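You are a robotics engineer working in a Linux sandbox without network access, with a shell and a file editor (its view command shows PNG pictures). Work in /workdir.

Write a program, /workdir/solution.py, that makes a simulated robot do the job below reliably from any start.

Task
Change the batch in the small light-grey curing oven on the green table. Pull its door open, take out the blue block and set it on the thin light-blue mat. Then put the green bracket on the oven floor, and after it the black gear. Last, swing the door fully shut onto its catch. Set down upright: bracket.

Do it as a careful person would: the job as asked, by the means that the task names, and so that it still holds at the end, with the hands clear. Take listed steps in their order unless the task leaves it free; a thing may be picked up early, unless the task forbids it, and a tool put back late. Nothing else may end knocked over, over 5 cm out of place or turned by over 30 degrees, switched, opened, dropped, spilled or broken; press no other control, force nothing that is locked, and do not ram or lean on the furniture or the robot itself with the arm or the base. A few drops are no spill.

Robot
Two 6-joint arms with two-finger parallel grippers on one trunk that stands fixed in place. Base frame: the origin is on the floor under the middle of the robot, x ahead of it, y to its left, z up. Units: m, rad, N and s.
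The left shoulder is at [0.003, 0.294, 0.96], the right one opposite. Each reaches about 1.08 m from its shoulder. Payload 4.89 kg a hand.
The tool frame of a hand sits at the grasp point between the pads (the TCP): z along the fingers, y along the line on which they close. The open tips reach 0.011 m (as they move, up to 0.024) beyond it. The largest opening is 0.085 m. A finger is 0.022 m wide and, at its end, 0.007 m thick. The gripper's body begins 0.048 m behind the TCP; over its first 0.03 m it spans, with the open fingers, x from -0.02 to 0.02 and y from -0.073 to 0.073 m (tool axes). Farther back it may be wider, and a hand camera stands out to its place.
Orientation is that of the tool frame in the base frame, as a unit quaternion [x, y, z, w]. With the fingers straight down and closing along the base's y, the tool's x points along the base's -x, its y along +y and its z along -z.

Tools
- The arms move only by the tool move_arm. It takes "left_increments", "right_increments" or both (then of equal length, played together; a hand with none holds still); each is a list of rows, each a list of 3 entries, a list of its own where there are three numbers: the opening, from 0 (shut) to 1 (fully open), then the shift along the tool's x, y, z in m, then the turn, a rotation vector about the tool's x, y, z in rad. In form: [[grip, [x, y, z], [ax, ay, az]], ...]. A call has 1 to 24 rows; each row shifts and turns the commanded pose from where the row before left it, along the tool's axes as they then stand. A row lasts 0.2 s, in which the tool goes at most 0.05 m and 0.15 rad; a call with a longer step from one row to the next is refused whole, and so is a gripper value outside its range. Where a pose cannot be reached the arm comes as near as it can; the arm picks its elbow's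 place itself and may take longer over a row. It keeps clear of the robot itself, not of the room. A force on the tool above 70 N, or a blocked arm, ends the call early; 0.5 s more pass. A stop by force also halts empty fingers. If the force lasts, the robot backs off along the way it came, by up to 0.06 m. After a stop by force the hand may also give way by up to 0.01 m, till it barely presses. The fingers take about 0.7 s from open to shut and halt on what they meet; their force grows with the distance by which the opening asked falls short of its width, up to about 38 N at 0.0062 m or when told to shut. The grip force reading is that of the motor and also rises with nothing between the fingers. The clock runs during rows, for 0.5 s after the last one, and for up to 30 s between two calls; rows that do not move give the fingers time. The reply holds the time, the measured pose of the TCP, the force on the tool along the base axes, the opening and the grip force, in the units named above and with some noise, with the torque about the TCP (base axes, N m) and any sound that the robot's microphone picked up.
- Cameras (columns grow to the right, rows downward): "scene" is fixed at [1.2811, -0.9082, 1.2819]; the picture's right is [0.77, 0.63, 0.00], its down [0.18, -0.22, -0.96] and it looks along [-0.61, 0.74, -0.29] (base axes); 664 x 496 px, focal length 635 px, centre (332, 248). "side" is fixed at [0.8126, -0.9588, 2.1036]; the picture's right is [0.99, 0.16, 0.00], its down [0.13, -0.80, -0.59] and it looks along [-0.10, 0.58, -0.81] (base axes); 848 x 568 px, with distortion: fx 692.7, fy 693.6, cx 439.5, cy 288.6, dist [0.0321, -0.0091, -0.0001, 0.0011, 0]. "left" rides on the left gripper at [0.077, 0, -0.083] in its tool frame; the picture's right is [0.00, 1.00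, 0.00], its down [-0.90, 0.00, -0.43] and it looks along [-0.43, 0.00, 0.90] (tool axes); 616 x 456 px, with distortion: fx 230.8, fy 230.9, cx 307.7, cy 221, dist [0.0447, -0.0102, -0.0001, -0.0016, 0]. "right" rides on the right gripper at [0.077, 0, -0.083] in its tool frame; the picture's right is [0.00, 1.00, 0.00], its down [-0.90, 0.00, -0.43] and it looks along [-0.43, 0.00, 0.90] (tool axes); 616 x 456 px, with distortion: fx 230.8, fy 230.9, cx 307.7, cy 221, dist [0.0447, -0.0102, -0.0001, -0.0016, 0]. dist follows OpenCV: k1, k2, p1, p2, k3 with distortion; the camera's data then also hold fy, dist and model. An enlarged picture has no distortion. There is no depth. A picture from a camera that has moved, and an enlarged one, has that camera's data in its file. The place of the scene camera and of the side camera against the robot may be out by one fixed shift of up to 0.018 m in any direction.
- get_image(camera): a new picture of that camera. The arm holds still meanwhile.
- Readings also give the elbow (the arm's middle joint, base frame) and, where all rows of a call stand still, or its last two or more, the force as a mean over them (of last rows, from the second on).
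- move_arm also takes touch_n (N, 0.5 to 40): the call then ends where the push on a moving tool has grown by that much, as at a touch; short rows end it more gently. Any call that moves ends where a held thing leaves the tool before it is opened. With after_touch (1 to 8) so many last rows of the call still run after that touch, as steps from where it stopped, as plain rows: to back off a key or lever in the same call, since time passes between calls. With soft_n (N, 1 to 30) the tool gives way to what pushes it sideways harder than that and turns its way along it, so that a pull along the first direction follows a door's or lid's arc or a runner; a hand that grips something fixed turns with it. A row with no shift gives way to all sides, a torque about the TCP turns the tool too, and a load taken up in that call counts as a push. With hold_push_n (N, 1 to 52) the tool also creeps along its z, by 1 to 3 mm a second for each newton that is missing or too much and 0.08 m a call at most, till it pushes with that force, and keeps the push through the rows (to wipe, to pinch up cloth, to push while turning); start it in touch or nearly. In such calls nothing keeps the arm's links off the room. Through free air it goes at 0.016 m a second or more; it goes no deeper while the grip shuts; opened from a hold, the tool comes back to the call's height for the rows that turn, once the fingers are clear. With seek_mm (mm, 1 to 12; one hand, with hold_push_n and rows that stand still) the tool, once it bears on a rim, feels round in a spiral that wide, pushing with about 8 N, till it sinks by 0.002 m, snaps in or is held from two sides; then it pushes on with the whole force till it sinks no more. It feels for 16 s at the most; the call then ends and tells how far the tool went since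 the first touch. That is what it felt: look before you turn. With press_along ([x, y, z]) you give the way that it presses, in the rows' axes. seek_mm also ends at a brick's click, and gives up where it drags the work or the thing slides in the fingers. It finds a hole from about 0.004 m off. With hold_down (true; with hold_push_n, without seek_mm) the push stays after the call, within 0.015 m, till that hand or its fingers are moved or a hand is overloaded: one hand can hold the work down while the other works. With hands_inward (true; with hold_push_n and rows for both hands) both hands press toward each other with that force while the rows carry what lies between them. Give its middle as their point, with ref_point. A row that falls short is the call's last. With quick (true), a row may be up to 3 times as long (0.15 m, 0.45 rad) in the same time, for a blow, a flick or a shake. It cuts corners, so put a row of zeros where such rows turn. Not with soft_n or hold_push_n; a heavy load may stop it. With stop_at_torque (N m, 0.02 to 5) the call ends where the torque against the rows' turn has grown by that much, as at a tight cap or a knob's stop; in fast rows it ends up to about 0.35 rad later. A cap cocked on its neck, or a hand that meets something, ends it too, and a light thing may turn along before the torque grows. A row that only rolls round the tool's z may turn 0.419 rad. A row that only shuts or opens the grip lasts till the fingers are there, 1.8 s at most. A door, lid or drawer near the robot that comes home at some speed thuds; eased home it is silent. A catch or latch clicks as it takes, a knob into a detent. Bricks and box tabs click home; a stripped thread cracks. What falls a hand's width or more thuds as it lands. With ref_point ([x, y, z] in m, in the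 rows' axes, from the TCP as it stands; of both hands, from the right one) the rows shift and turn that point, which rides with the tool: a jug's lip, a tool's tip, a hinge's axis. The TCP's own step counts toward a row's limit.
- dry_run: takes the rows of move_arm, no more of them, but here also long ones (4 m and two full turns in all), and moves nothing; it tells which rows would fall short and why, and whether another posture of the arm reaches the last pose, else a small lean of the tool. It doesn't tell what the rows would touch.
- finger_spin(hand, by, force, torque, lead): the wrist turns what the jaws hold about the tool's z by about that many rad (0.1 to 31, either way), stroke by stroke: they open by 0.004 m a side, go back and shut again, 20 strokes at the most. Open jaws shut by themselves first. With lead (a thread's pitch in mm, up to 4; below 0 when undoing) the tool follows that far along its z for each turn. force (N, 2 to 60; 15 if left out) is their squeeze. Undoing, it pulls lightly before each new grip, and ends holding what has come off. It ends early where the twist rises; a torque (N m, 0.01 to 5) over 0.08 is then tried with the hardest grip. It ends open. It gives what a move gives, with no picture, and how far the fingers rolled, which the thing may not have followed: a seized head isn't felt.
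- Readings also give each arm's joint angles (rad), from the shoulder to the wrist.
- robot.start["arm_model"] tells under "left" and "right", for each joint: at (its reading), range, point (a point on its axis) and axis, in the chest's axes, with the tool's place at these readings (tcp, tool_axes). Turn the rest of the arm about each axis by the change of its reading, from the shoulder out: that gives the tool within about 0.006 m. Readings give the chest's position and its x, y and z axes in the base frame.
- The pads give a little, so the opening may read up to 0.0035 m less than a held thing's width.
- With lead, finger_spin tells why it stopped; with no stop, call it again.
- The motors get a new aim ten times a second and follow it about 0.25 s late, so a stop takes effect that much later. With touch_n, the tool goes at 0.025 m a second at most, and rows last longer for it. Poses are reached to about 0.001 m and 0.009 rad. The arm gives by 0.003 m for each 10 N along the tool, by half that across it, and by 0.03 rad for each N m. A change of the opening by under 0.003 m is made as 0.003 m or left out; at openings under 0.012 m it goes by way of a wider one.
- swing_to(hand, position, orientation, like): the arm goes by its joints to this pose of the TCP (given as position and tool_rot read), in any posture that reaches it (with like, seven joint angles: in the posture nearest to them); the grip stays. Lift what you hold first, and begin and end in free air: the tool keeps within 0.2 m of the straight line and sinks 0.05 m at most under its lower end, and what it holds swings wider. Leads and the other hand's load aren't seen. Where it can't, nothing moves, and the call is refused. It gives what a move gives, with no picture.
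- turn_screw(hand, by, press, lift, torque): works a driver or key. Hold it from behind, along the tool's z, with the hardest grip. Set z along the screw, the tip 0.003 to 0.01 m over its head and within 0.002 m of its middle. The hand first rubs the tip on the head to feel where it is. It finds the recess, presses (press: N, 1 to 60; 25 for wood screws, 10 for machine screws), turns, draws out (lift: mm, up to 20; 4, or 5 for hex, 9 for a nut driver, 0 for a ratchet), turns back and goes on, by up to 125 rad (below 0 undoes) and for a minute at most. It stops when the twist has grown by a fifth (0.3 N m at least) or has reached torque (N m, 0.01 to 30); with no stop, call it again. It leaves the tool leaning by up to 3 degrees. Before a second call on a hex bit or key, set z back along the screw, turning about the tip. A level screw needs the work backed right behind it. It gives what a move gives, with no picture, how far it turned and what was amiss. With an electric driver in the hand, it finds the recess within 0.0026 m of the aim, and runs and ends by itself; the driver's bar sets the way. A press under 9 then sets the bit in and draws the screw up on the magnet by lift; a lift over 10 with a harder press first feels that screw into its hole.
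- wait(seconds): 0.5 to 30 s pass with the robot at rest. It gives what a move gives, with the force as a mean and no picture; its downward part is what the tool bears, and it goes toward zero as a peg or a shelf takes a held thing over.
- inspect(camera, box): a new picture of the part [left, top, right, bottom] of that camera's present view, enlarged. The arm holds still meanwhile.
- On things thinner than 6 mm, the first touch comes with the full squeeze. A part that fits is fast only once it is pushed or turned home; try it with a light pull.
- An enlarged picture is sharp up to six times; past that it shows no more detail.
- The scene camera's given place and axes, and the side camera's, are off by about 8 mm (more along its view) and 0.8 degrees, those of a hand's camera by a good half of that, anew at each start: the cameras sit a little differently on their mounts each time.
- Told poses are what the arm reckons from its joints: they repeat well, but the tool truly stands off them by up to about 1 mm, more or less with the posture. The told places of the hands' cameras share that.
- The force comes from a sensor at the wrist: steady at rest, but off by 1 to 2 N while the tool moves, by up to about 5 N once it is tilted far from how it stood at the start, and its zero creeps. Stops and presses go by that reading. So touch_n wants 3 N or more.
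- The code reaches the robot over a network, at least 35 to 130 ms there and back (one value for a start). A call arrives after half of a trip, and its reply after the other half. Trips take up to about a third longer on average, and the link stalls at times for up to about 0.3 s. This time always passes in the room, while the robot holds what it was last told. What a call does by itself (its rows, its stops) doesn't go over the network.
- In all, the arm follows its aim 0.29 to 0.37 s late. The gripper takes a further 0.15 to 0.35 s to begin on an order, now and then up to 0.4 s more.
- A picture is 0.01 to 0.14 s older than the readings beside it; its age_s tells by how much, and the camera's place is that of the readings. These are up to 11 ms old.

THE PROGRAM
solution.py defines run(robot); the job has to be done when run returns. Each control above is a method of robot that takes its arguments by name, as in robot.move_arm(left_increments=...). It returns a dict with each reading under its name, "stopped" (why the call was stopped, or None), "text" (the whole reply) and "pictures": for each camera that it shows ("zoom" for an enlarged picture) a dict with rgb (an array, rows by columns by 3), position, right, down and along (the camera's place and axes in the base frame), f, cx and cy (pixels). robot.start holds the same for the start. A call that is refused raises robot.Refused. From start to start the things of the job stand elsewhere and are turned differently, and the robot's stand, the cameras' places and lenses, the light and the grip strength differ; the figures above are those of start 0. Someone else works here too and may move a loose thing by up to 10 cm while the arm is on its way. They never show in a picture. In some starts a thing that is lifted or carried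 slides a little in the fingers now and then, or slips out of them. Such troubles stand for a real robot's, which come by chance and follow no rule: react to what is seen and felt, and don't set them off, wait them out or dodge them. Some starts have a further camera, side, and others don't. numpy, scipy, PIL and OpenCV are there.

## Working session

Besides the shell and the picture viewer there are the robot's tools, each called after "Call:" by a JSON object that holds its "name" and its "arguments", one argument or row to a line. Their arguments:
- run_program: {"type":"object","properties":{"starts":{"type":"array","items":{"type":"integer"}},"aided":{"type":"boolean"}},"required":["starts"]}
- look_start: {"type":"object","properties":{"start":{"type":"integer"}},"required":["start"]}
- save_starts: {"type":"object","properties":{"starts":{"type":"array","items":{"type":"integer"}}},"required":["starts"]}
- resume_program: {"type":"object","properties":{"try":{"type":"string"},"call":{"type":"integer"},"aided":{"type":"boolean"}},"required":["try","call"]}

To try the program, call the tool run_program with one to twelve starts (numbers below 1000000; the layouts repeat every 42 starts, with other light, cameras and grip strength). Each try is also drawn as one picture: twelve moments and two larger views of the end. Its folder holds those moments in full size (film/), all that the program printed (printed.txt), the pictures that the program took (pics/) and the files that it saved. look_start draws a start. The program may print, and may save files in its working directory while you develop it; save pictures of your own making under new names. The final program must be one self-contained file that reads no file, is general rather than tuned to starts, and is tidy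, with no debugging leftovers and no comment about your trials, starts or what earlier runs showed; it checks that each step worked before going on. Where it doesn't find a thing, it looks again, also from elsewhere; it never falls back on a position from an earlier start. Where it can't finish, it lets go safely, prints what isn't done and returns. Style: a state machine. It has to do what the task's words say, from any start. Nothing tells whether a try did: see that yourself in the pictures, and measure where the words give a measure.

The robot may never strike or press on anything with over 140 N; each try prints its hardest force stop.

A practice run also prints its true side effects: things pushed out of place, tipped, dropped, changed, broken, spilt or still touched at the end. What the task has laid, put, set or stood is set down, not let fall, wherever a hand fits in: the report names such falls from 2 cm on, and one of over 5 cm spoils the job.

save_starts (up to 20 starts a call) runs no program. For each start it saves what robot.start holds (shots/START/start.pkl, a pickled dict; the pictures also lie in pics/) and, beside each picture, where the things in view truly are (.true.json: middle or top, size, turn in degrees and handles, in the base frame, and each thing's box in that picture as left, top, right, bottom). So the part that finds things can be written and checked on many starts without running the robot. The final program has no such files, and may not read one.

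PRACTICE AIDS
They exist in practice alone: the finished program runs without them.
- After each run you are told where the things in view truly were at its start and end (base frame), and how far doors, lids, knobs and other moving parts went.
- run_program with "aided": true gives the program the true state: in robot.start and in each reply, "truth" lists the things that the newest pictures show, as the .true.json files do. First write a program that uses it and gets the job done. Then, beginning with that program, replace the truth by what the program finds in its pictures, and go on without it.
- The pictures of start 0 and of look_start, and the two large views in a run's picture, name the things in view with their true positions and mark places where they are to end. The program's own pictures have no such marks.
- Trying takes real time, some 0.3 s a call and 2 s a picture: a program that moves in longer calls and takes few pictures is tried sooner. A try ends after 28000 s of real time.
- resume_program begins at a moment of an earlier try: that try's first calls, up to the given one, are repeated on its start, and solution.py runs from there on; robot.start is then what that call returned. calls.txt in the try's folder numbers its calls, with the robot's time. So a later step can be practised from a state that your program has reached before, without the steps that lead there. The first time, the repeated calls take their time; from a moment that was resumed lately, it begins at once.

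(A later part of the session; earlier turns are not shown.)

```bash
cd /workdir && cat src/e_oven.py src/f_things.py src/g_sight.py
```

```text
# ---------------------------------------------------------------------------
# Finding the oven, and with it how each camera sits on its mount
# ---------------------------------------------------------------------------

def ramp(value, low, high):
    return np.clip((value - low) / (high - low), 0, 1)


def sample(image, view, points, outside=0.0):
    """The values that an image of this view shows at points of the base frame."""
    pixels = view.project(points).astype(np.float32).reshape(-1, points.shape[-2], 2)
    values = cv2.remap(image, pixels, None, cv2.INTER_LINEAR, borderMode=cv2.BORDER_CONSTANT, borderValue=outside)
    return values.reshape(points.shape[:-1] + image.shape[2:])


def oven_patches():
    """Spots on and round the shut oven: place, outward direction, kind of colour and weight."""
    front, right, left = (0, -1, 0), (1, 0, 0), (-1, 0, 0)
    spots = []

    def add(xs, ys, zs, normal, kind, weight=1.0):
        spots.extend((np.array([x, y, z]), np.array(normal), kind, weight) for x in xs for y in ys for z in zs)

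    add((0.32, 0.38), (0.02,), (0.97, 1.08, 1.155), front, "dark", 2.0)
    add((0.03, 0.15, 0.27), (0.0,), (0.97, 1.08, 1.155), front, "light")
    add((0.03, 0.15, 0.32, 0.38), (0.02,), (0.92, 1.186), front, "light")
    add((0.4,), (0.05, 0.2, 0.35), (0.97, 1.08, 1.155), right, "dark")
    add((0.4,), (0.05, 0.2, 0.35), (0.92, 1.186), right, "light")
    add((0.0,), (0.05, 0.2, 0.35), (0.97, 1.186), left, "light")
    add((0.02, 0.2, 0.37), (0.045, 0.2, 0.35), (1.198,), UP, "light")
    add((0.44, 0.55, 0.7, 0.85), (-0.28, -0.15, -0.02), (TABLE_Z,), UP, "green", 0.7)
    add((0.44,), (0.1, 0.3), (TABLE_Z,), right, "green", 0.7)
    return spots


def oven_guesses(views, count=4):
    """The likeliest poses of the oven, from its black panel, light shell and the green table beside it."""
    cell, pad = 0.012, 80
    xs, ys = np.arange(0.15, 1.1, cell), np.arange(-0.8, 1.0, cell)
    wide = np.stack(np.meshgrid(xs[0] + cell * np.arange(-pad, len(xs) + pad),
                                ys[0] + cell * np.arange(-pad, len(ys) + pad), indexing="ij"), -1)
    patches = oven_patches()
    seen = []
    for view in views:
        rgb = cv2.GaussianBlur(view.rgb, (0, 0), 1.5).astype(np.float32) + 4
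        red, green, blue = np.log(rgb).transpose(2, 0, 1)
        value, tint = rgb.max(-1), 1 - rgb.min(-1) / rgb.max(-1)
        greenish = ramp(green - (red + blue) / 2, 0.01, 0.05) * ramp(red - green, 0.12, 0.04) * ramp(blue - green, 0.0, -0.04)
        kinds = {"dark": ramp(value, 70, 45), "green": greenish * ramp(value, 40, 60),
                 "light": ramp(value, 70, 110) * ramp(tint, 0.3, 0.2) * (1 - greenish)}
        clear = view.unblocked()
        maps = {(kind, z): sample(((kinds[kind] - 0.5) * clear).astype(np.float32), view, np.insert(wide, 2, z, -1))
                for kind, z in {(kind, place[2]) for place, _, kind, _ in patches}}
        seen.append((view.T[:3, 3], maps))
    yaws = np.radians(np.arange(-170, -9, 5))
    score = np.zeros((len(yaws), len(xs), len(ys)), np.float32)
    for k, yaw in enumerate(yaws):
        for place, normal, kind, weight in patches:
            offset, normal = rot_z(yaw) @ place, rot_z(yaw) @ normal
            i, j = pad + np.round(offset[:2] / cell).astype(int)
            for eye, maps in seen:
                facing = (eye - offset) @ normal - xs[:, None] * normal[0] - ys * normal[1] > 0.04
                score[k] += weight * facing * maps[kind, place[2]][i:i + len(xs), j:j + len(ys)]
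    peaks = np.argwhere(score == ndimage.maximum_filter(score, 9))
    peaks = peaks[np.argsort(-score[tuple(peaks.T)])[:count]]
    return [flat_pose(xs[i], ys[j], 0, yaws[k]) for k, i, j in peaks]


def oven_edges(eye, shut):
    """The oven's clear edges as seen from `eye`: both ends, and the side that is the lighter."""
    left, jamb, right, front, back = -0.004, 0.2977, 0.3968, 0.022, 0.381
    foot, head, top = 0.9404, 1.1726, 1.1975
    edges = [((jamb + 0.008, front, foot), (right, front, foot), -UP),
             ((jamb + 0.008, 0.021, head), (right, 0.021, head), UP),
             ((0.312, 0.02, 1.1186), (0.3824, 0.02, 1.1186), UP), ((0.312, 0.02, 1.141), (0.3824, 0.02, 1.141), -UP),
             ((0.312, 0.02, 1.1186), (0.312, 0.02, 1.141), (1, 0, 0)), ((0.3824, 0.02, 1.1186), (0.3824, 0.02, 1.141), (-1, 0, 0))]
    if eye[0] > right + 0.02:
        edges += [((right, front, foot), (right, back, foot), -UP), ((right, front, head), (right, back, head), UP)]
    elif eye[0] < right - 0.01:
        edges += [((right, front, foot), (right, front, head), (1, 0, 0))]
    if eye[2] > top + 0.03:
        edges += [((left, 0.021, top), (right, 0.021, top), UP)]
        edges += [((left, front, top), (left, back, top), (1, 0, 0))] * int(eye[0] > left)
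        edges += [((right, front, top), (right, back, top), (-1, 0, 0))] * int(eye[0] < right)
    if shut:
        depth = 0.0046 if eye[0] < 0.2956 else 0.0179
        edges += [((0.2956, depth, 0.945), (0.2956, depth, 1.168), (-1, 0, 0))]
        edges += [((0.02, 0.0179, 1.1681), (0.2956, 0.0179, 1.1681), (0, -1, 0))] * int(eye[2] > 1.19)
    else:
        edges += [((jamb, front, foot), (jamb, front + 0.1, foot), (-1, 0, 0))]
    return np.array(edges, float)


def edge_profiles(view, T, edges, blockers, reach):
    """Points along edges that stand in frame T, their normals in the picture, and the contrast across them."""
    parts = np.linspace(0.1, 0.9, 10)[:, None, None]
    points = (edges[:, 0] + parts * (edges[:, 1] - edges[:, 0])).reshape(-1, 3)
    along, lighter = (np.tile(v, (len(parts), 1)) for v in (edges[:, 1] - edges[:, 0], edges[:, 2]))
    at, ahead, beside = (view.project(apply(T, points + 1e-3 * v)) for v in (0, along, lighter))
    tangent = (ahead - at) / (np.linalg.norm(ahead - at, axis=1, keepdims=True) + 1e-12)
    normal = tangent[:, ::-1] * (1, -1)
    normal *= np.sign((normal * (beside - at)).sum(1, keepdims=True))
    offsets = np.arange(-reach, reach + 0.01, 0.5)
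    grid = at[:, None, None] + offsets[:, None, None] * normal[:, None, None] + np.array([[-2], [0], [2]]) * tangent[:, None, None]
    profile = ndimage.map_coordinates(view.grey(), [grid[..., 1], grid[..., 0]], order=1, mode="nearest").mean(-1)
    slope = 2 * ndimage.gaussian_filter1d(profile, 1.5, axis=1, order=1)
    eye = apply(np.linalg.inv(T), view.T[:3, 3])
    shown = view.inside(at, 4) & ~hidden(eye, points, blockers) & (sample(view.unblocked(), view, apply(T, points)) > 0.5)
    return points[shown], at[shown], normal[shown], offsets, slope[shown]


def match_oven(view, oven, shut, slack):
    """Where the picture shows the oven's edges, if the oven stands within `slack` of its pose."""
    eye = apply(np.linalg.inv(oven), view.T[:3, 3])
    scale = view.f[0] / np.linalg.norm(eye - (0.3, 0.05, 1.05))
    wide, narrow = max(2, round(slack * scale)), max(2.0, 0.3 * slack * scale)
    body = [(OVEN_LO + 0.005, OVEN_HI - 0.005), (DOOR_LO + 0.004, DOOR_HI - 0.004)] if shut else [
        (np.add(lo, 0.004), np.subtract(hi, 0.004)) for lo, hi in oven_walls()]
    points, at, normal, offsets, slope = edge_profiles(view, oven, oven_edges(eye, shut), body, math.ceil(1.5 * wide + narrow))
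    if len(points) < 15:
        return None
    rows = np.arange(len(points))
    shifts = np.stack(np.meshgrid(*[np.arange(-wide, wide + 1)] * 2), -1).reshape(-1, 2)
    across = shifts @ normal.T
    soft = ndimage.gaussian_filter1d(np.clip(slope, 0, 20), narrow, axis=1)
    gain = soft[rows, np.round(2 * (across - offsets[0])).astype(int)].sum(1)
    centre = across[np.argmax(gain * (1 - 0.1 * (shifts ** 2).sum(1) / wide ** 2))]
    near = np.exp(-0.5 * ((offsets - centre[:, None]) / narrow) ** 2) * (np.abs(offsets - centre[:, None]) < 1.6 * narrow)
    k = np.clip((slope * near).argmax(1), 1, len(offsets) - 2)
    a, b, c = slope[rows, k - 1], slope[rows, k], slope[rows, k + 1]
    found = offsets[k] + 0.5 * np.clip(0.5 * (a - c) / np.minimum(a - 2 * b + c, -1e-6), -1, 1)
    return view, points, at + found[:, None] * normal, normal, ramp(b, 4, 20)


def fit_oven(views, oven, mounts, slacks, shut=True):
    """Refines the oven's pose and the cameras' mounts together. Also tells how many edge points fit."""
    cameras = sorted({view.camera for view in views})
    hand, fixed = [0.004, 0.004, 0.007] + [0.006] * 3, [0.008, 0.008, 0.014] + [0.009] * 3
    sigma = np.concatenate([[0.1] * 3] + [hand if name in ("left", "right") else fixed for name in cameras])
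    prior = np.append([*oven[:2, 3], yaw_of(oven)], np.zeros(6 * len(cameras)))
    x = np.concatenate([prior[:3]] + [mounts.get(name, np.zeros(6)) for name in cameras])

    def unpack(x):
        return flat_pose(x[0], x[1], 0, x[2]), dict(zip(cameras, x[3:].reshape(-1, 6)))

    def misses(x, matches):
        oven, mounts = unpack(x)
        return np.concatenate([((view.project(apply(oven, points), nudged(view.told, mounts[view.camera])) - target) * normal).sum(1)
                               for view, points, target, normal, _ in matches])

    for slack in slacks:
        oven, mounts = unpack(x)
        for view in views:
            view.T = nudged(view.told, mounts[view.camera])
        matches = [m for m in (match_oven(view, oven, shut, slack) for view in views) if m]
        if not matches:
            return oven, mounts, 0.0
        weight = np.concatenate([m[4] for m in matches])
        width = max(0.6, 150 * slack)

        def residuals(x):
            miss = misses(x, matches)
            return np.append(np.sign(miss) * np.sqrt(np.log1p((miss / width) ** 2)) * weight, (x - prior) / sigma)

        x = optimize.least_squares(residuals, x, x_scale=sigma, max_nfev=10).x
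    oven, mounts = unpack(x)
    for view in views:
        view.T = nudged(view.told, mounts[view.camera])
    return oven, mounts, float((weight * (np.abs(misses(x, matches)) < 0.7)).sum())


def best_oven(views, guesses):
    """The best fit from these guesses and from poses round the best of them."""
    fits = [fit_oven(views, guess, {}, (0.07, 0.04, 0.02, 0.02, 0.008, 0.003)) for guess in guesses]
    oven = max(fits, key=lambda fit: fit[2])[0]
    for x, y in ((0, 0), (0.05, 0), (-0.05, 0), (0, 0.05), (0, -0.05)):
        fits.append(fit_oven(views, oven @ flat_pose(x, y, 0, 0), {}, (0.025, 0.015, 0.008, 0.004, 0.003)))
    oven, mounts, _ = max(fits, key=lambda fit: fit[2])
    return fit_oven(views, oven, mounts, (0.003, 0.002))


# ---------------------------------------------------------------------------
# The loose things. Each has its origin under its middle and x along its length.
# ---------------------------------------------------------------------------

Grasp = collections.namedtuple("Grasp", "hold opening width cost skew", defaults=[0.0])


def tip_pose(point, heading, pitch, roll=0.0, opening=0.0):
    """The tool pose at which the lowest edge of the fingertips lies at `point`."""
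    level = tool_axes(heading, pitch)
    return pose(level @ rot_z(roll), point + level @ (0.011, 0, -tip_reach(opening)))


def grasps(edges, headings, openings, width):
    """Grasps from each heading, with the fingertips' lowest edge at each place (point, set-back, cost)."""
    return [Grasp(tip_pose(point - rot_z(rad(heading)) @ (back, 0, 0), rad(heading), rad(pitch), roll, width),
                  opening, width, cost + 0.3 * (max(openings) - opening))
            for point, back, cost in edges for heading in headings for opening in openings
            for pitch in (24, 28, 33, 39, 45, 52, 60, 70, 80) for roll in (0, np.pi)]


class Thing:
    """A thing made of boxes or, if round, of upright cylinders."""

    def __init__(self, name, boxes, yaws, grasp_list, is_round=False):
        self.name, self.boxes, self.grasps, self.is_round = name, np.array(boxes), grasp_list, is_round
        self.yaws = np.radians(yaws)
        self.T = None
        ring = np.array([(math.cos(a), math.sin(a)) for a in np.arange(16) * np.pi / 8])
        self.parts = [np.array([(*(hi[0] * xy), z) for xy in ring for z in (lo[2], hi[2])] if is_round
                               else list(itertools.product(*zip(lo, hi)))) for lo, hi in self.boxes]
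        self.corners = np.vstack(self.parts)
        self.skin = self.corners if is_round else np.unique(np.vstack(
            [np.linspace(a, b, 5) for part in self.parts for a in part for b in part if (a != b).sum() == 1]), axis=0)

    def obstacle(self, T=None, touchable=False):
        return Boxes(self.T if T is None else T, self.boxes, touchable, self.is_round, 0.016)


def make_things():
    square = grasps([((0, 0, 0.004), back, 0.06 * back) for back in (-0.004, 0.01, 0.024)], (0, 180), (0.078,), 0.05)
    askew = [grasp._replace(skew=rad(skew), cost=grasp.cost + 0.0025) for grasp in square for skew in (-8, 8)]
    block = Thing("block", [((-0.045, -0.025, 0), (0.045, 0.025, 0.025))], range(0, 180, 45), square + askew)
    faces = [((-0.047, 0, 0.019), -0.005, 0.0), ((-0.047, 0, 0.034), 0.002, 0.002)]
    bracket = Thing("bracket", [((-0.05, -0.025, 0), (0.05, 0.025, 0.006)), ((-0.05, -0.025, 0), (-0.044, 0.025, 0.06))],
                    range(0, 360, 45), grasps(faces, (90, 270), (0.036, 0.026), 0.006))
    gear = Thing("gear", [((-0.03, -0.03, 0), (0.03, 0.03, 0.02)), ((-0.0125, -0.0125, 0), (0.0125, 0.0125, 0.04))], [0],
                 grasps([((0, 0, 0.024), -0.001, 0.0)], range(0, 360, 15), (0.052, 0.042), 0.025), is_round=True)
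    return block, bracket, gear


class Room:
    """What the robot knows of its surroundings."""

    def __init__(self, oven):
        self.oven, self.door = oven, 0.0
        self.block, self.bracket, self.gear = self.things = make_things()
        cells = Clutter.cells()
        self.clutter = Clutter(oven, np.where(cells[..., 1] > 0, 0.25, 0.1) * (cells[..., 0] > 0.3))
        self.mat = self.tone = self.mat_tone = None

    def local(self, T):
        return np.linalg.inv(self.oven) @ T

    def in_oven(self, T):
        x, y, z = self.local(T)[:3, 3]
        return bool(CAVITY_LO[0] < x < CAVITY_HI[0] and 0 < y < CAVITY_HI[1] and FLOOR_Z - 0.005 < z < CAVITY_HI[2])

    def mat_margin(self, points):
        """How far inside the mat's outline points lie."""
        return (MAT_HALF - np.abs(apply(np.linalg.inv(self.mat), points)[..., :2])).min(-1)

    def level(self, point):
        return MAT_Z if self.mat is not None and self.mat_margin(point) > -0.02 else TABLE_Z

    def door_gap(self, thing, T):
        """How far a thing at this pose stays from the swinging door; a low one passes under it."""
        x, y, z = apply(self.local(T), thing.skin).T
        swept = (z > DOOR_LO[2]) & (y < DOOR_HI[1]) & (x > -0.1)
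        return float(np.hypot(x, y)[swept].min(initial=9.0) - DOOR_HI[0])

    def table_top(self):
        """What the shoulders' housings have to keep off."""
        if self.mat is None:
            return [Boxes(self.oven, [((-0.14, -0.40, 0), (2.4, 0.6, 1))])]
        return [Boxes(self.oven, [((-0.05, TABLE_EDGE, 0), (2.4, 0.6, 1))]), Boxes(self.mat, [((*-MAT_HALF, -1), (*MAT_HALF, 1))])]

    def fixtures(self):
        return [Boxes(self.oven, oven_walls()[1:] + [DIAL, BACK_WALL]), Boxes(self.oven, [oven_walls()[0], BENCH], True),
                Boxes(np.eye(4), ROBOT_BODY), self.clutter]

    def obstacles(self, without=None):
        return (self.fixtures() + [Boxes(door_pose(self.oven, self.door), door_boxes())]
                + [thing.obstacle() for thing in self.things if thing.T is not None and thing is not without])


# ---------------------------------------------------------------------------
# Seeing the loose things, the mat and the clutter
# ---------------------------------------------------------------------------

def in_sight(room, view, points):
    """Which points of the oven's frame the view can show."""
    return (sample(view.unblocked(), view, apply(room.oven, points)) > 0.5) & ~shielded(room.local(view.T)[:3, 3], points, view.door)


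def tones(view):
    """Brightness, and the logarithms of red and of blue over green, with the grain smoothed out."""
    rgb = cv2.GaussianBlur(view.rgb.astype(np.float32), (0, 0), 1.0 if view.f[0] < 300 else 2.0) + 1.0
    return np.dstack([rgb.max(-1), np.log(rgb[..., 0] / rgb[..., 1]), np.log(rgb[..., 2] / rgb[..., 1])])


def usual_tone(room, views, points):
    """The usual brightness and tint at points of the oven's frame, in the views of one camera."""
    return np.median(np.vstack([sample(tones(view), view, apply(room.oven, points))[in_sight(room, view, points)]
                                for view in views]), 0)


def table_tone(room, views):
    return usual_tone(room, views, np.array(list(itertools.product(np.arange(0.42, 0.8, 0.01), np.arange(-0.3, -0.1, 0.01), [TABLE_Z]))))


def mat_tone(room, views):
    points = np.array(list(itertools.product(*np.linspace(-0.9 * MAT_HALF, 0.9 * MAT_HALF, 21).T, [0.0])))
    return usual_tone(room, views, apply(room.local(room.mat), points))


def likeness(room, view, name):
    """How much each pixel looks like the named thing, from 0 to 1."""
    tone = tones(view)
    light, red, blue = tone[..., 0] / room.tone[0], tone[..., 1] - room.tone[1], tone[..., 2] - room.tone[2]
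    if name == "block":
        pale = ramp(tone[..., 2] - room.mat_tone[2], 0.04, 0.08) * ramp(tone[..., 2] + 0.4 * tone[..., 1], -0.01, 0.02)
        return np.maximum(ramp(blue - 0.5 * red, 0.36, 0.56), pale * ramp(tone[..., 0] / room.mat_tone[0], 0.6, 0.75))
    if name == "bracket":
        return ramp(-red, 0.2, 0.4) * ramp(-blue, 0.0, 0.2)
    if name == "gear":
        return ramp(light, 0.55, 0.35) * ramp(np.hypot(red, blue - 0.1), 0.55, 0.35)
    mat = ramp(blue - red, 0.05, 0.11) * ramp(np.hypot(red + 0.08, blue - 0.16), 0.24, 0.18) * ramp(light, 0.45, 0.6) * (red < 0.02)
    if name == "mat":
        return np.maximum(mat, cv2.blur(view.rgb.min(-1), (3, 3)) > 245)
    table = ramp(np.abs(red), 0.09, 0.05) * ramp(np.abs(blue), 0.14, 0.09) * ramp(light, 0.25, 0.4)
    return np.maximum(mat, table * (1 - 0.6 * ramp(tone[..., 0], 235, 250)))


def from_above(room, view, image, z):
    """The image laid out on the table's cells at height z; NaN where the view can't show them."""
    points = np.insert(Clutter.cells(), 2, z, -1)
    return np.where(in_sight(room, view, points), sample(image.astype(np.float32), view, apply(room.oven, points)), np.nan)


def mat_votes(room, views, z):
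    votes = np.array([from_above(room, view, likeness(room, view, "mat"), z) - 0.5 for view in views])
    return (np.nansum(votes, 0) / np.maximum(np.isfinite(votes).sum(0), 1)).astype(np.float32)


def find_mat(room, views):
    """The mat's pose, or None."""
    votes = mat_votes(room, views, MAT_Z)
    square = np.stack(np.meshgrid(*[np.arange(-25, 26) * Clutter.CELL] * 2, indexing="ij"), -1)
    best = (0.0, None)
    for yaw in np.radians(np.arange(0, 180, 2)):
        shape = ramp((MAT_HALF - np.abs(square @ rot_z(yaw)[:2, :2])).min(-1), -0.005, 0.005)
        score = cv2.filter2D(votes, -1, (shape / shape.sum()).astype(np.float32), borderType=cv2.BORDER_CONSTANT)
        i, j = np.unravel_index(score.argmax(), score.shape)
        best = max(best, (score[i, j], flat_pose(Clutter.X[i], Clutter.Y[j], MAT_Z, yaw)), key=lambda fit: fit[0])
    return room.oven @ best[1] if best[0] > 0.2 else None


def find_clutter(room, views):
    """What else stands on the table: each cell is filled up to where the views see past it onto bare ground."""
    cells = np.insert(Clutter.cells(), 2, MAT_Z, -1)
    grounds = [cv2.erode(likeness(room, view, "ground"), np.ones((3, 3))) for view in views]
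    filled, heights = np.ones(cells.shape[:2], bool), np.zeros(cells.shape[:2])
    for z in TABLE_Z + np.arange(0.004, 0.25, Clutter.CELL):
        filled &= np.nansum([from_above(room, view, ground, z) for view, ground in zip(views, grounds)], 0) < 0.7
        heights += filled * Clutter.CELL
    x, y, _ = np.moveaxis(cells, -1, 0)
    heights = np.where(y < 0.05, np.minimum(heights, 0.11), heights) * ((y > -0.305) & (x > np.where(y > -0.005, 0.415, 0.0)))
    inside = room.mat_margin(apply(room.oven, cells))
    heights = np.where(inside > -0.015, 0.017 * (inside > 0.015) * (mat_votes(room, views, MAT_Z + 0.004) < 0.1), heights)
    apart = np.min([thing.obstacle().distance(apply(room.oven, cells)) for thing in (room.bracket, room.gear)], 0)
    heights[apart < 0.014] = 0
    heights[(apart < 0.06) & ~ndimage.binary_opening(heights > 0, np.ones((4, 4)))] = 0
    return Clutter(room.oven, heights)


class Patch:
    """The part of a view round a thing: 1 where it shows the thing's colour, -1 where not, 0 where it's blocked."""

    def __init__(self, view, evidence, centre):
        self.view = view
        pixels = view.project(centre + np.array(list(itertools.product((-0.09, 0.09), (-0.09, 0.09), (0.0, 0.06)))))
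        self.corner, far = np.clip([pixels.min(0), pixels.max(0)], -20, view.size + 20)
        self.scale = 200 / max((far - self.corner).max(), 1)
        size = np.maximum((far - self.corner) * self.scale, 1).astype(int).tolist()
        self.values = cv2.warpAffine(evidence, self.scale * np.column_stack([np.eye(2), -self.corner]), size)
        depth = max((centre - view.T[:3, 3]) @ view.T[:3, 2], 0.1)
        self.pixel = depth / (view.f[0] * self.scale)
        self.weight = self.pixel ** 2 / depth

    def outline(self, thing, T):
        mask = np.zeros(self.values.shape, np.uint8)
        pixels = ((self.view.project(apply(T, thing.corners)) - self.corner) * self.scale * 8).round().astype(np.int32)
        for part in np.split(pixels, len(thing.parts)):
            cv2.fillConvexPoly(mask, cv2.convexHull(part), 1, shift=3)
        return mask

    def score(self, thing, T):
        return self.weight * cv2.sumElems(cv2.copyTo(self.values, self.outline(thing, T)))[0]

    def match(self, thing, T):
        """The share of the thing's outline that its colour fills, less that of a rim round it; None if too little shows."""
        inner = self.outline(thing, T)
        distance = cv2.distanceTransform(1 - inner, cv2.DIST_L2, 3) * self.pixel
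        shown = self.values != 0
        if (inner * shown).sum() * self.pixel ** 2 < 0.0009:
            return None
        rim = (distance > 0.004) & (distance < 0.016) & shown
        return float((self.values[(inner > 0) & shown] > 0).mean() - (self.values[rim] > 0).sum() / max(rim.sum(), 1))


def climb(score, x, steps):
    """The nearest top of a score, by trying steps along each axis and halving them."""
    x, top = np.array(x, float), score(x)
    for size in (1, 0.5, 0.25, 0.125):
        moves = np.vstack([np.diag(steps), -np.diag(steps)]) * size
        moves = moves[moves.any(1)]
        for _ in range(12):
            before = top
            for move in moves:
                value = score(x + move)
                if value > top:
                    x, top = x + move, value
            if top == before:
                break
    return top, x


def evidence_of(room, view, thing, in_oven):
    shown = view.unblocked()
    if thing is not room.gear:
        shown *= tones(view)[..., 0] > 2.5
    elif not in_oven:
        edge = np.array(list(itertools.product(*np.linspace(OVEN_LO + (0, 0, 0.035), OVEN_HI, 8).T)))
        pixels = view.project(apply(room.oven, edge))
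        pixels = pixels[view.inside(pixels, -400)]
        if len(pixels):
            cv2.fillConvexPoly(shown, cv2.convexHull(pixels.round().astype(np.int32)), 0.0)
    return ((2 * likeness(room, view, thing.name) - 0.999) * shown).astype(np.float32)


def find_thing(room, views, thing, in_oven, near=None):
    """The pose of an upright thing in the oven or on the table and how well it matches the views, or None."""
    z = FLOOR_Z if in_oven else TABLE_Z
    evidence = [evidence_of(room, view, thing, in_oven) for view in views]
    votes = np.array([from_above(room, view, image, z + rise) for view, image in zip(views, evidence) for rise in (0.005, 0.02)])
    votes = np.nansum(votes + 1, 0) / (np.isfinite(votes).sum(0) + 1)
    votes = ndimage.gaussian_filter(votes, 1.5) - 0.8 * ndimage.gaussian_filter(votes, 4)
    x, y = np.moveaxis(Clutter.cells(), -1, 0)
    region = (x > 0.03) & (x < 0.29) & (y > 0.02) & (y < 0.35) if in_oven else (y > -0.39) & (y < np.where(x > 0.41, 0.2, 0.01))
    if near is not None:
        region &= np.linalg.norm(Clutter.cells() - room.local(near)[:2, 3], axis=-1) < 0.14
    votes *= region
    peaks = np.argwhere((votes == ndimage.maximum_filter(votes, 5)) & (votes > max(0.05, 0.4 * votes.max())))
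    found = []
    for i, j in peaks[np.argsort(-votes[tuple(peaks.T)])[:4]]:
        centre = apply(room.oven, (x[i, j], y[i, j], z))
        patches = [Patch(view, image, centre) for view, image in zip(views, evidence)
                   if in_sight(room, view, np.array([[x[i, j], y[i, j], z + 0.02]]))[0]]

        def score(p):
            return sum(patch.score(thing, flat_pose(p[0], p[1], z, p[2])) for patch in patches)

        steps = (0.006, 0.006, 0.0 if thing.is_round else 0.16)
        _, p = max((climb(score, (*centre[:2], yaw), steps) for yaw in thing.yaws), key=lambda fit: fit[0])
        T = flat_pose(p[0], p[1], z if in_oven else room.level(np.append(p[:2], z)), p[2])
        matches = sorted(m for m in (patch.match(thing, T) for patch in patches) if m is not None)
        if matches:
            found.append((T, float(np.mean(matches[len(matches) // 2 - (len(matches) == 2):]))))
    return max(found, key=lambda fit: fit[1], default=None)


def door_angle(room, views):
    """The angle at which the door's edges best fit those in the views."""
    (x0, x1), faces, ends = (0.03, 0.2956), (0.0046, 0.0179), (0.9306, 1.1681)
    edges = [((x0, y, z), (x1, y, z)) for y in faces for z in ends] + [((x1, y, ends[0]), (x1, y, ends[1])) for y in faces]
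    edges += [(HANDLE + (x, 0, -0.055), HANDLE + (x, 0, 0.055)) for x in (-HANDLE_RADIUS, HANDLE_RADIUS)]
    marks = np.concatenate([np.linspace(a, b, 14) for a, b in edges])
    along = np.repeat([np.subtract(b, a) for a, b in edges], 14, 0)
    angles = np.radians(np.arange(0, 108, 0.5))
    turns = np.array([rot_z(angle) for angle in angles])
    points, score = marks @ turns, np.zeros(len(angles))
    for view in views:
        grey = cv2.GaussianBlur(view.grey(), (0, 0), 1.3)
        slopes = sample(np.dstack(np.gradient(grey)), view, apply(room.oven, points))
        tangent = view.project(apply(room.oven, points + 1e-3 * along @ turns)) - view.project(apply(room.oven, points))
        tangent /= np.linalg.norm(tangent, axis=-1, keepdims=True) + 1e-12
        across = np.abs(slopes[..., 0] * tangent[..., 0] - slopes[..., 1] * tangent[..., 1])
        lengthwise = np.abs(slopes[..., 0] * tangent[..., 1] + slopes[..., 1] * tangent[..., 0])
        shown = sample(view.unblocked(), view, apply(room.oven, points)) > 0.5
        eye = room.local(view.T)[:3, 3]
        shown &= ~hidden(eye, points, np.array(oven_walls()))
        shown &= ~np.array([hidden(turn @ eye, marks, [(DOOR_LO + 0.004, DOOR_HI - 0.004)]) for turn in turns])
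        score += ((ramp(across - 2 * lengthwise, 0.5, 5) - 0.25) * shown).sum(1)
    return float(angles[np.argmax(score)])


def seen_offset(room, view, thing, T):
    """How far across the line of sight the view shows the thing from this pose, and how well it matches there."""
    patch = Patch(view, evidence_of(room, view, thing, room.in_oven(T)), T[:3, 3])
    _, shift = climb(lambda p: patch.score(thing, shifted(T, view.T[:3, :2] @ p)), (0.0, 0.0), (0.004, 0.004))
    return (shift * 1000).round(1), patch.match(thing, T), patch.match(thing, shifted(T, view.T[:3, :2] @ shift))
```

```bash
cd /workdir && cat dev/dbg.py dev/log.sh dev/lib.py dev/mc.py dev/layouts.py dev/ed.py dev/pv.py; ls runs | tail -30
```

```text
import time as _time, pickle as _pickle
_OUT = open("moves.txt", "w") if __name__ != "_all" else None
_TN = {'block': 'powder-coated block', 'bracket': 'freshly painted bracket', 'gear': 'greasy gear', 'mat': 'repair mat'}
_TRUTH = {}


def debug_note(*a):
    if _OUT:
        print(*a, file=_OUT, flush=True)


def debug_state(job, state):
    debug_note(f"== {state.__name__} {job.thing.name if job.thing else ''} [{job.robot._n}] cpu={_time.process_time():.0f}")


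def debug_move(hand, n, options):
    r = hand.reading
    g = pose_gap(hand.aim, hand.measured())
    snd = [l[:130] for l in r["text"].split("\n") if not l.startswith(("left_", "right_", "chest", "clock", "left joints", "right joints", "stopped", "stops so"))]
    debug_note(f"  [{hand.robot._n}] t={r['clock']:.1f} {hand.side[0]} n={n} {list(options) or ''} off={g[0]*1000:.1f}mm/{g[1]:.3f} F={hand.force().round(1)} w={hand.width():.4f} gf={hand.read('grasp_force')} {(r['stopped'] or '')[:160]} {snd or ''}")


def truth_of(reply, name):
    for t in reply.get("truth", []):
        if t["name"] == name:
            return t


def true_oven(start):
    d = truth_of(start, "curing oven door")
    c, p = np.array(d["centre"]), np.array(d["pivot"])
    a = math.degrees(math.atan2(c[1] - p[1], c[0] - p[0])) + d["now"]
    return flat_pose(p[0], p[1], 0, rad(round((a - 3.5) / 45) * 45))


def debug_view(view, reply, tag, job):
    d = dict(view.__dict__)
    d["rgb"] = cv2.imencode(".png", view.rgb)[1].tobytes()
    room = job.room
    d["ctx"] = dict(n=job.robot._n, oven=room.oven, mat=room.mat, tone=room.tone, things={t.name: t.T for t in room.things}, aim=job.hand.aim,
                    tcp=job.hand.measured(), width=job.hand.width(), thing=job.thing and job.thing.name, hold=job.move and job.move.grasp.hold, mounts=job.mounts,
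                    heights=room.clutter.heights.astype(np.float16), joints=[h.joints() for h in job.hands])
    for t in reply.get("truth", []):
        _TRUTH[t["name"]] = t
    with open("views.pkl", "ab") as f:
        _pickle.dump((tag, d, reply.get("truth", [])), f)
    if tag in ("lifted", "carried", "check") and truth_of(reply, _TN[job.thing.name]):
        t = truth_of(reply, _TN[job.thing.name])
        T = job.thing.T if tag == "check" else job.hand.measured() @ np.linalg.inv(job.move.grasp.hold)
        debug_note("  truth", tag, debug_error(job.thing, T, t), {k: v for k, v in t.items() if k in ("tilt", "lean", "up", "upright")})


def debug_error(thing, T, t):
    sym = {"block": 180, "bracket": 360, "gear": 1e-3}[thing.name]
    e = (np.array([*t["centre"][:2], t["foot_top_z"][0]]) - T[:3, 3]) @ T[:3, :3] * 1000
    return f"err {e.round(1)} {(t['yaw'] - math.degrees(yaw_of(T)) + sym / 2) % sym - sym / 2:.0f}deg h={t['foot_top_z'][1] - t['foot_top_z'][0]:.3f}"


def debug_place(room, T):
    L = room.local(T)
    return f"({L[0, 3]:.3f},{L[1, 3]:.3f},{L[2, 3]:.3f},{math.degrees(yaw_of(L)):.0f})"


def debug_found(job, thing, found, in_oven):
    t = _TRUTH.get(_TN[thing.name])
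    debug_note("found", thing.name, found and f"{debug_place(job.room, found[0])} q={found[1]:.2f} " + (debug_error(thing, found[0], t) if t else ""))
    if t and (t["foot_top_z"][0] > 0.93) == in_oven and t["tilt"] < 5 and (found is None or found[1] < SURE_MATCH or np.linalg.norm(found[0][:2, 3] - t["centre"][:2]) > 0.015):
        debug_note("VISION FAIL", thing.name, job.robot._n)
        return flat_pose(*t["centre"][:2], FLOOR_Z if in_oven else job.room.level(np.array(t["centre"])), rad(t["yaw"])), 1.0
    return found


def debug_door(job, angle):
    debug_note(f"door seen {math.degrees(angle):.1f} believed {math.degrees(job.room.door):.1f} true", _TRUTH.get("curing oven door", {}).get("now"))


def debug_plan(job):
    m, room = job.move, job.room
    g = m.carry[-1] @ m.grasp.hold
    z = room.local(g)[:3, 2]
    debug_note(f"plan {job.thing.name} {m.score * 1000:.0f}mm p{math.degrees(math.asin(-z[2])):.0f}{'u' if g[2, 0] < 0 else ''} h{math.degrees(math.atan2(z[1], z[0])):.0f} w{m.grasp.width} z{max(T[2, 3] for T in m.carry):.3f} {debug_place(room, m.carry[0])} -> {debug_place(room, m.carry[-1])}")


def debug_oven(robot, oven, what):
    if "truth" in robot.start:
        D = np.linalg.inv(true_oven(robot.start)) @ oven
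        debug_note(what, "oven error", ((apply(D, (0.2, 0.02, 0))[:2] - (0.2, 0.02)) * 1000).round(1), round(math.degrees(yaw_of(D)), 2))
    else:
        debug_note(what)
#!/bin/bash
# log.sh rundir [from-pattern] : compact log
grep -v "^  \[" /workdir/runs/$1/moves.txt | grep -v "^== \(choose\|plan\|locate\|find_oven\|park\|grasp\)" | cut -c1-${2:-170}
import sys,glob,pickle,json,os,importlib
sys.path.insert(0,'/workdir/dev')
src=''.join(open(f).read() for f in sorted(glob.glob('/workdir/src/*.py')))
open('/workdir/dev/_all.py','w').write(src)
from _all import *
import _all as S
from summ import truth
from summ2 import frame
from mont import mont
def start(s): return pickle.load(open(f'/workdir/shots/{s}/start.pkl','rb'))
def oven_true(s):
    p,a=frame(truth(s)); return flat_pose(p[0],p[1],0,a)
def load_view(png,cam=None):
    d=json.load(open(png[:-4]+'.json')); d['rgb']=cv2.imread(png)[:,:,::-1]
    return View(d,cam or png[:-4].split('_')[-1])
def joints(st,side): return np.delete(np.array(st[side+'_joint angles']),2)
def canvas(v,k=2): return cv2.resize(v.rgb[:,:,::-1],None,fx=k,fy=k,interpolation=cv2.INTER_CUBIC)
def dline(im,v,a,b,col=(0,0,255),k=2):
    p=v.project(np.linspace(a,b,20)); p=p[v.inside(p,-300)]
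    if len(p)>1: cv2.polylines(im,[np.round(((p+.5)*k-.5)*16).astype(np.int32)],False,col,1,cv2.LINE_AA,4)
def dbox(im,v,T,lo,hi,col=(0,0,255),k=2):
    import itertools
    C=np.array(list(itertools.product(*zip(lo,hi))));W=apply(T,C)
    for i in range(8):
        for j in range(i):
            if bin(i^j).count('1')==1: dline(im,v,W[i],W[j],col,k)
def dballs(im,v,C,r,col=(0,255,0),k=2):
    p=v.project(C); d=(C-v.T[:3,3])@v.T[:3,2]
    m=np.zeros(im.shape[:2],np.uint8)
    for a,b,c in zip(p,r,d):
        if c>0.05 and v.inside(a,-200): cv2.circle(m,tuple(np.round((a+.5)*k-.5).astype(int).tolist()),int(round(b*v.f[0]/c*k)),255,-1)
    cs,_=cv2.findContours(m,cv2.RETR_LIST,cv2.CHAIN_APPROX_NONE); cv2.drawContours(im,cs,-1,col,1)
def ortho(v,O,axis,val,ra,rb,res=0.001,gamma=1,grid=0.02):
    a=np.arange(ra[0],ra[1],res);b=np.arange(rb[1],rb[0],-res);A,B=np.meshgrid(a,b)
    P=np.insert(np.stack([A,B],-1),axis,val,axis=-1);p=v.project(apply(O,P)).astype(np.float32)
    im=cv2.remap(v.rgb[:,:,::-1],p[...,0],p[...,1],cv2.INTER_CUBIC);im=(255*(im/255.)**gamma).astype(np.uint8)
    o=im.copy()
    for x in np.arange(np.ceil(ra[0]/grid)*grid,ra[1],grid):
        i=int(round((x-ra[0])/res));cv2.line(o,(i,0),(i,len(b)),(0,0,255),1);cv2.putText(im,'%.2f'%x,(i+2,len(b)-5),0,.4,(0,0,255),1)
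    for y in np.arange(np.ceil(rb[0]/grid)*grid,rb[1],grid):
        i=int(round((rb[1]-y)/res));cv2.line(o,(0,i),(len(a),i),(0,0,255),1);cv2.putText(im,'%.2f'%y,(2,i-2),0,.4,(0,0,255),1)
    return cv2.addWeighted(im,.7,o,.3,0)

def robot_balls(st,reading,camera):
    out=[]
    for side in('left','right'):
        a=Arm(side,st);w=reading[side+'_grip_width']
        parts=a.balls(joints(reading,side),np.vstack([hand_balls(w),finger_balls(w)]))
        out+=[(m[0],r+0.003) for m,r in parts]
    return out
def start_views(s):
    st=start(s);V=[View(p,c) for c,p in st['pictures'].items()]
    for v in V: v.in_front=robot_balls(st,st,v.camera)
    return V
def oven_err(O,s):
    D=np.linalg.inv(oven_true(s))@O
    return np.r_[(apply(D,(0.2,0.02,0))[:2]-(0.2,0.02))*1000,np.degrees(yaw_of(D))].round(1)
ALL=sorted(int(x) for x in os.listdir('/workdir/shots'))
def run_views(d):
    out=[]
    with open(f'/workdir/runs/{d}/views.pkl','rb') as f:
        while True:
            try: tag,dd,tr=pickle.load(f)
            except EOFError: break
            v=View.__new__(View);v.__dict__.update(dd);v.door=dd.get('door',0 if tag in('survey','close','start','fixed') else rad(99));v.rgb=cv2.imdecode(np.frombuffer(dd['rgb'],np.uint8),1);v.tag=tag;v.truth={t['name']:t for t in tr};out.append(v)
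    return out
def run_start(d): return int(d.split('start')[1])
def run_oven(d): return oven_true(run_start(d)%42)
def RUNS(): return sorted(os.path.basename(os.path.dirname(f)) for f in glob.glob('/workdir/runs/*/views.pkl') if '012_start7' not in f)
TN={'block':'powder-coated block','bracket':'freshly painted bracket','gear':'greasy gear','mat':'repair mat','strap':'strap buckle','wood':'wooden box corner'}
def tpose(t,name=None): return flat_pose(t['centre'][0],t['centre'][1],t['foot_top_z'][0],rad(t['yaw']))
def all_truth(V):
    T={}
    for v in V[::-1]: T.update(v.truth)
    return T
def room_at(v):
    c=v.ctx;room=Room(c['oven']);room.mat=c['mat'];room.tone=c['tone'];room.door=v.door
    for t in room.things: t.T=c['things'][t.name]
    room.clutter=Clutter(room.oven,c['heights'].astype(float))
    return room
def tmask(v,th,T,er=0):
    m=np.zeros(v.rgb.shape[:2],np.uint8)
    for part in th.parts: cv2.fillConvexPoly(m,cv2.convexHull(v.project(apply(T,part)).round().astype(np.int32)),1)
    if er>0: m=cv2.erode(m,np.ones((2*er+1,)*2,np.uint8))
    if er<0: m=cv2.dilate(m,np.ones((-2*er+1,)*2,np.uint8))
    return m>0
def NEW(k=16): return [d for d in RUNS() if int(d[:3])>=k]
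def load_run(d):
    "views with the final mounts, and a room factory"
    V=run_views(d);c=V[-1].ctx
    for v in V: v.T=nudged(v.told,c['mounts'][v.camera])
    r=room_at(V[-1]);mt=mat_tone(r,[v for v in V if v.tag=='survey'])
    def at(v):
        room=room_at(v);room.oven,room.mat,room.tone,room.mat_tone=r.oven,r.mat,r.tone,mt
        return room
    return V,at
from t15 import *
from layouts import room_of
def plan_block(room,P):
    b=room.block;o=loc(room,b.T)
    for k in range(9):
        m=P.move(b,b.T,*P.mat_goals())
        if score_of(m)>FAIR_SCORE: break
        sh=P.arrangement()
        if not sh and not m:
            P.least=0.001;m=P.move(b,b.T,*P.mat_goals());sh=None if m else P.arrangement();P.least=LEAST_GAP;o+=' low'
        if not sh: o+=' stuck';break
        b.T=sh.end;o+=f" {'D' if sh.presses else 'T'}{sh.score*1000:.0f}{loc(room,b.T)}"
    b.T=m.carry[-1] if m else None
    return m,o+' => '+show(room,m)
def plan_in(room,P,th):
    o=th.name[:2]+loc(room,th.T)
    for k in range(3):
        m=P.move(th,th.T,*P.oven_goals(th))
        if score_of(m)>=FAIR_SCORE-.002 or k==2: break
        m2=P.staging(th)
        if not m2 and not m:
            P.least=0.001;m2=P.staging(th) or P.move(th,th.T,*P.table_goals(th));P.least=LEAST_GAP;o+=' low'
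        o+=f' ({show(room,m)}) stage {show(room,m2)}'
        if not m2: break
        th.T=m2.carry[-1]
    if m: th.T=m.carry[-1]
    return m,o+' => '+show(room,m)
def jog(room,th,rng):
    for _ in range(200):
        a=rng.uniform(0,7);T=shifted(th.T,rng.uniform(.02,.1)*np.array([math.cos(a),math.sin(a),0]));P=apply(room.local(T),th.skin)
        if th is room.block:
            if P[:,0].min()<.025 or P[:,0].max()>.29 or P[:,1].min()<.03 or P[:,1].max()>.35: continue
        else:
            if P[:,1].min()<-.31: continue
            obs=[o for o in room.obstacles(th) if not getattr(o,'touchable',0)]
            if min(o.distance(apply(T,th.skin)+.004*UP).min() for o in obs)<.008: continue
            T[2,3]=room.level(T[:3,3])
        th.T=T;return
if __name__=='__main__':
  mode=sys.argv[1];seed=int(sys.argv[2])
  for l in (map(int,sys.argv[3:]) if sys.argv[3:] else range(42)):
    room,P=room_of(l,103);rng=np.random.default_rng(seed*100+l);t=time.time();out=[];bad=False
    for th in room.things:
        if mode=='block' and th is not room.block: break
        if mode=='table' and th is room.block: th.T=room.mat@flat_pose(0.03,0,0,0);continue
        if seed: jog(room,th,rng)
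        m,o=plan_block(room,P) if th is room.block else plan_in(room,P,th)
        if score_of(m)<.009 or 'stage' in o or 'low' in o or o.count(' T')+o.count(' D')>4 or os.environ.get('V'): out.append(o)
    if out: print(f'{l}{P.hand.side[0]}',' | '.join(out),f'{time.time()-t:.0f}s',flush=True)
from lib import *
NAMES={'block':'powder-coated block','bracket':'freshly painted bracket','gear':'greasy gear','mat':'repair mat','strap':'strap buckle'}
def layout(l):
    "true poses in the oven frame (x,y,yaw deg)"
    out={}
    for s in ALL:
        if s%42!=l: continue
        T=truth(s);O=oven_true(s)
        for n,t in T.items():
            if 'yaw' not in t or 'centre' not in t or n in out: continue
            p=apply(np.linalg.inv(O),t['centre'])
            out[n]=(round(float(p[0]),3),round(float(p[1]),3),round(float(wrap(rad(t['yaw'])-yaw_of(O))*180/np.pi)),t['size'],t['foot_top_z'])
    return out
from fake import *
EXTRA={1:'014_start43',21:'014_start63',38:'014_start80'}
def room_of(l,door=99):
    room,h,o=setup(l);L=layout(l)
    def P_(n,z): x,y,a=L[n][:3];return room.oven@flat_pose(x,y,z,rad(a))
    room.block.T=tpose(all_truth(run_views(EXTRA[l]))[TN['block']]) if l in EXTRA else P_(TN['block'],FLOOR_Z)
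    room.bracket.T=P_(TN['bracket'],TABLE_Z);room.gear.T=P_(TN['gear'],TABLE_Z);room.mat=P_(TN['mat'],MAT_Z)
    cells=np.insert(Clutter.cells(),2,.9,-1);H=np.zeros(cells.shape[:2])
    def box(T,a,b,z):
        p=apply(np.linalg.inv(T),cells);H[(abs(p[...,0])<a)&(abs(p[...,1])<b)]=z
    I=lambda x,y:flat_pose(x,y,0,0)
    box(I(.78,-.065),.07,.026,.06);box(I(.61,.2),.035,.075,.06);box(I(.61,.22),.025,.05,.2);box(I(.87,.2),.04,.075,.2);box(I(.96,-.07),.06,.07,.11)
    if TN['wood'] in L: box(I(*L[TN['wood']][:2]),.062,.046,.09)
    if TN['strap'] in L: x,y,a=L[TN['strap']][:3];box(flat_pose(x,y,0,rad(a)),.063,.011,.017)
    room.clutter=Clutter(room.oven,H);room.door=rad(door)
    h.arm.spare(room.table_top(),h.joints()[0]);put(o,Planner(room,o,h).parking())
    return room,Planner(room,h,o)
def sub(p,a,b,n=1):
    p='/workdir/src/'+p if '/' not in p else p
    s=open(p).read()
    assert a in s,(p,a)
    open(p,'w').write(s.replace(a,b) if n==0 else s.replace(a,b,n))
def cut(p,a,b,new):
    p='/workdir/src/'+p if '/' not in p else p
    s=open(p).read();i=s.index(a);j=s.index(b,i) if b else len(s)
    open(p,'w').write(s[:i]+new+s[j:])
from lib import *
# pv.py run n1 n2 ... : montage of recorded views
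d=sys.argv[1];V=run_views(d)
if len(sys.argv)==2: print([(v.ctx['n'],v.tag) for v in V]);sys.exit()
sel=[v for v in V if str(v.ctx['n']) in sys.argv[2:] or v.tag in sys.argv[2:]]
g=float(os.environ.get('G',1))
mont([(255*(v.rgb[:,:,::-1]/255.)**g).astype(np.uint8) for v in sel],'m1.png',min(3,len(sel)),int(os.environ.get('W',500)),[f"{v.ctx['n']} {v.tag}" for v in sel])
012_start19
012_start26
012_start7
013_start7
014_start42
014_start43
014_start44
014_start49
014_start50
014_start55
014_start63
014_start64
014_start73
014_start74
014_start76
014_start80
015_start0
015_start5
016_start0
016_start5
017_start1
017_start10
017_start11
017_start12
017_start13
017_start3
017_start4
017_start6
017_start8
017_start9
```

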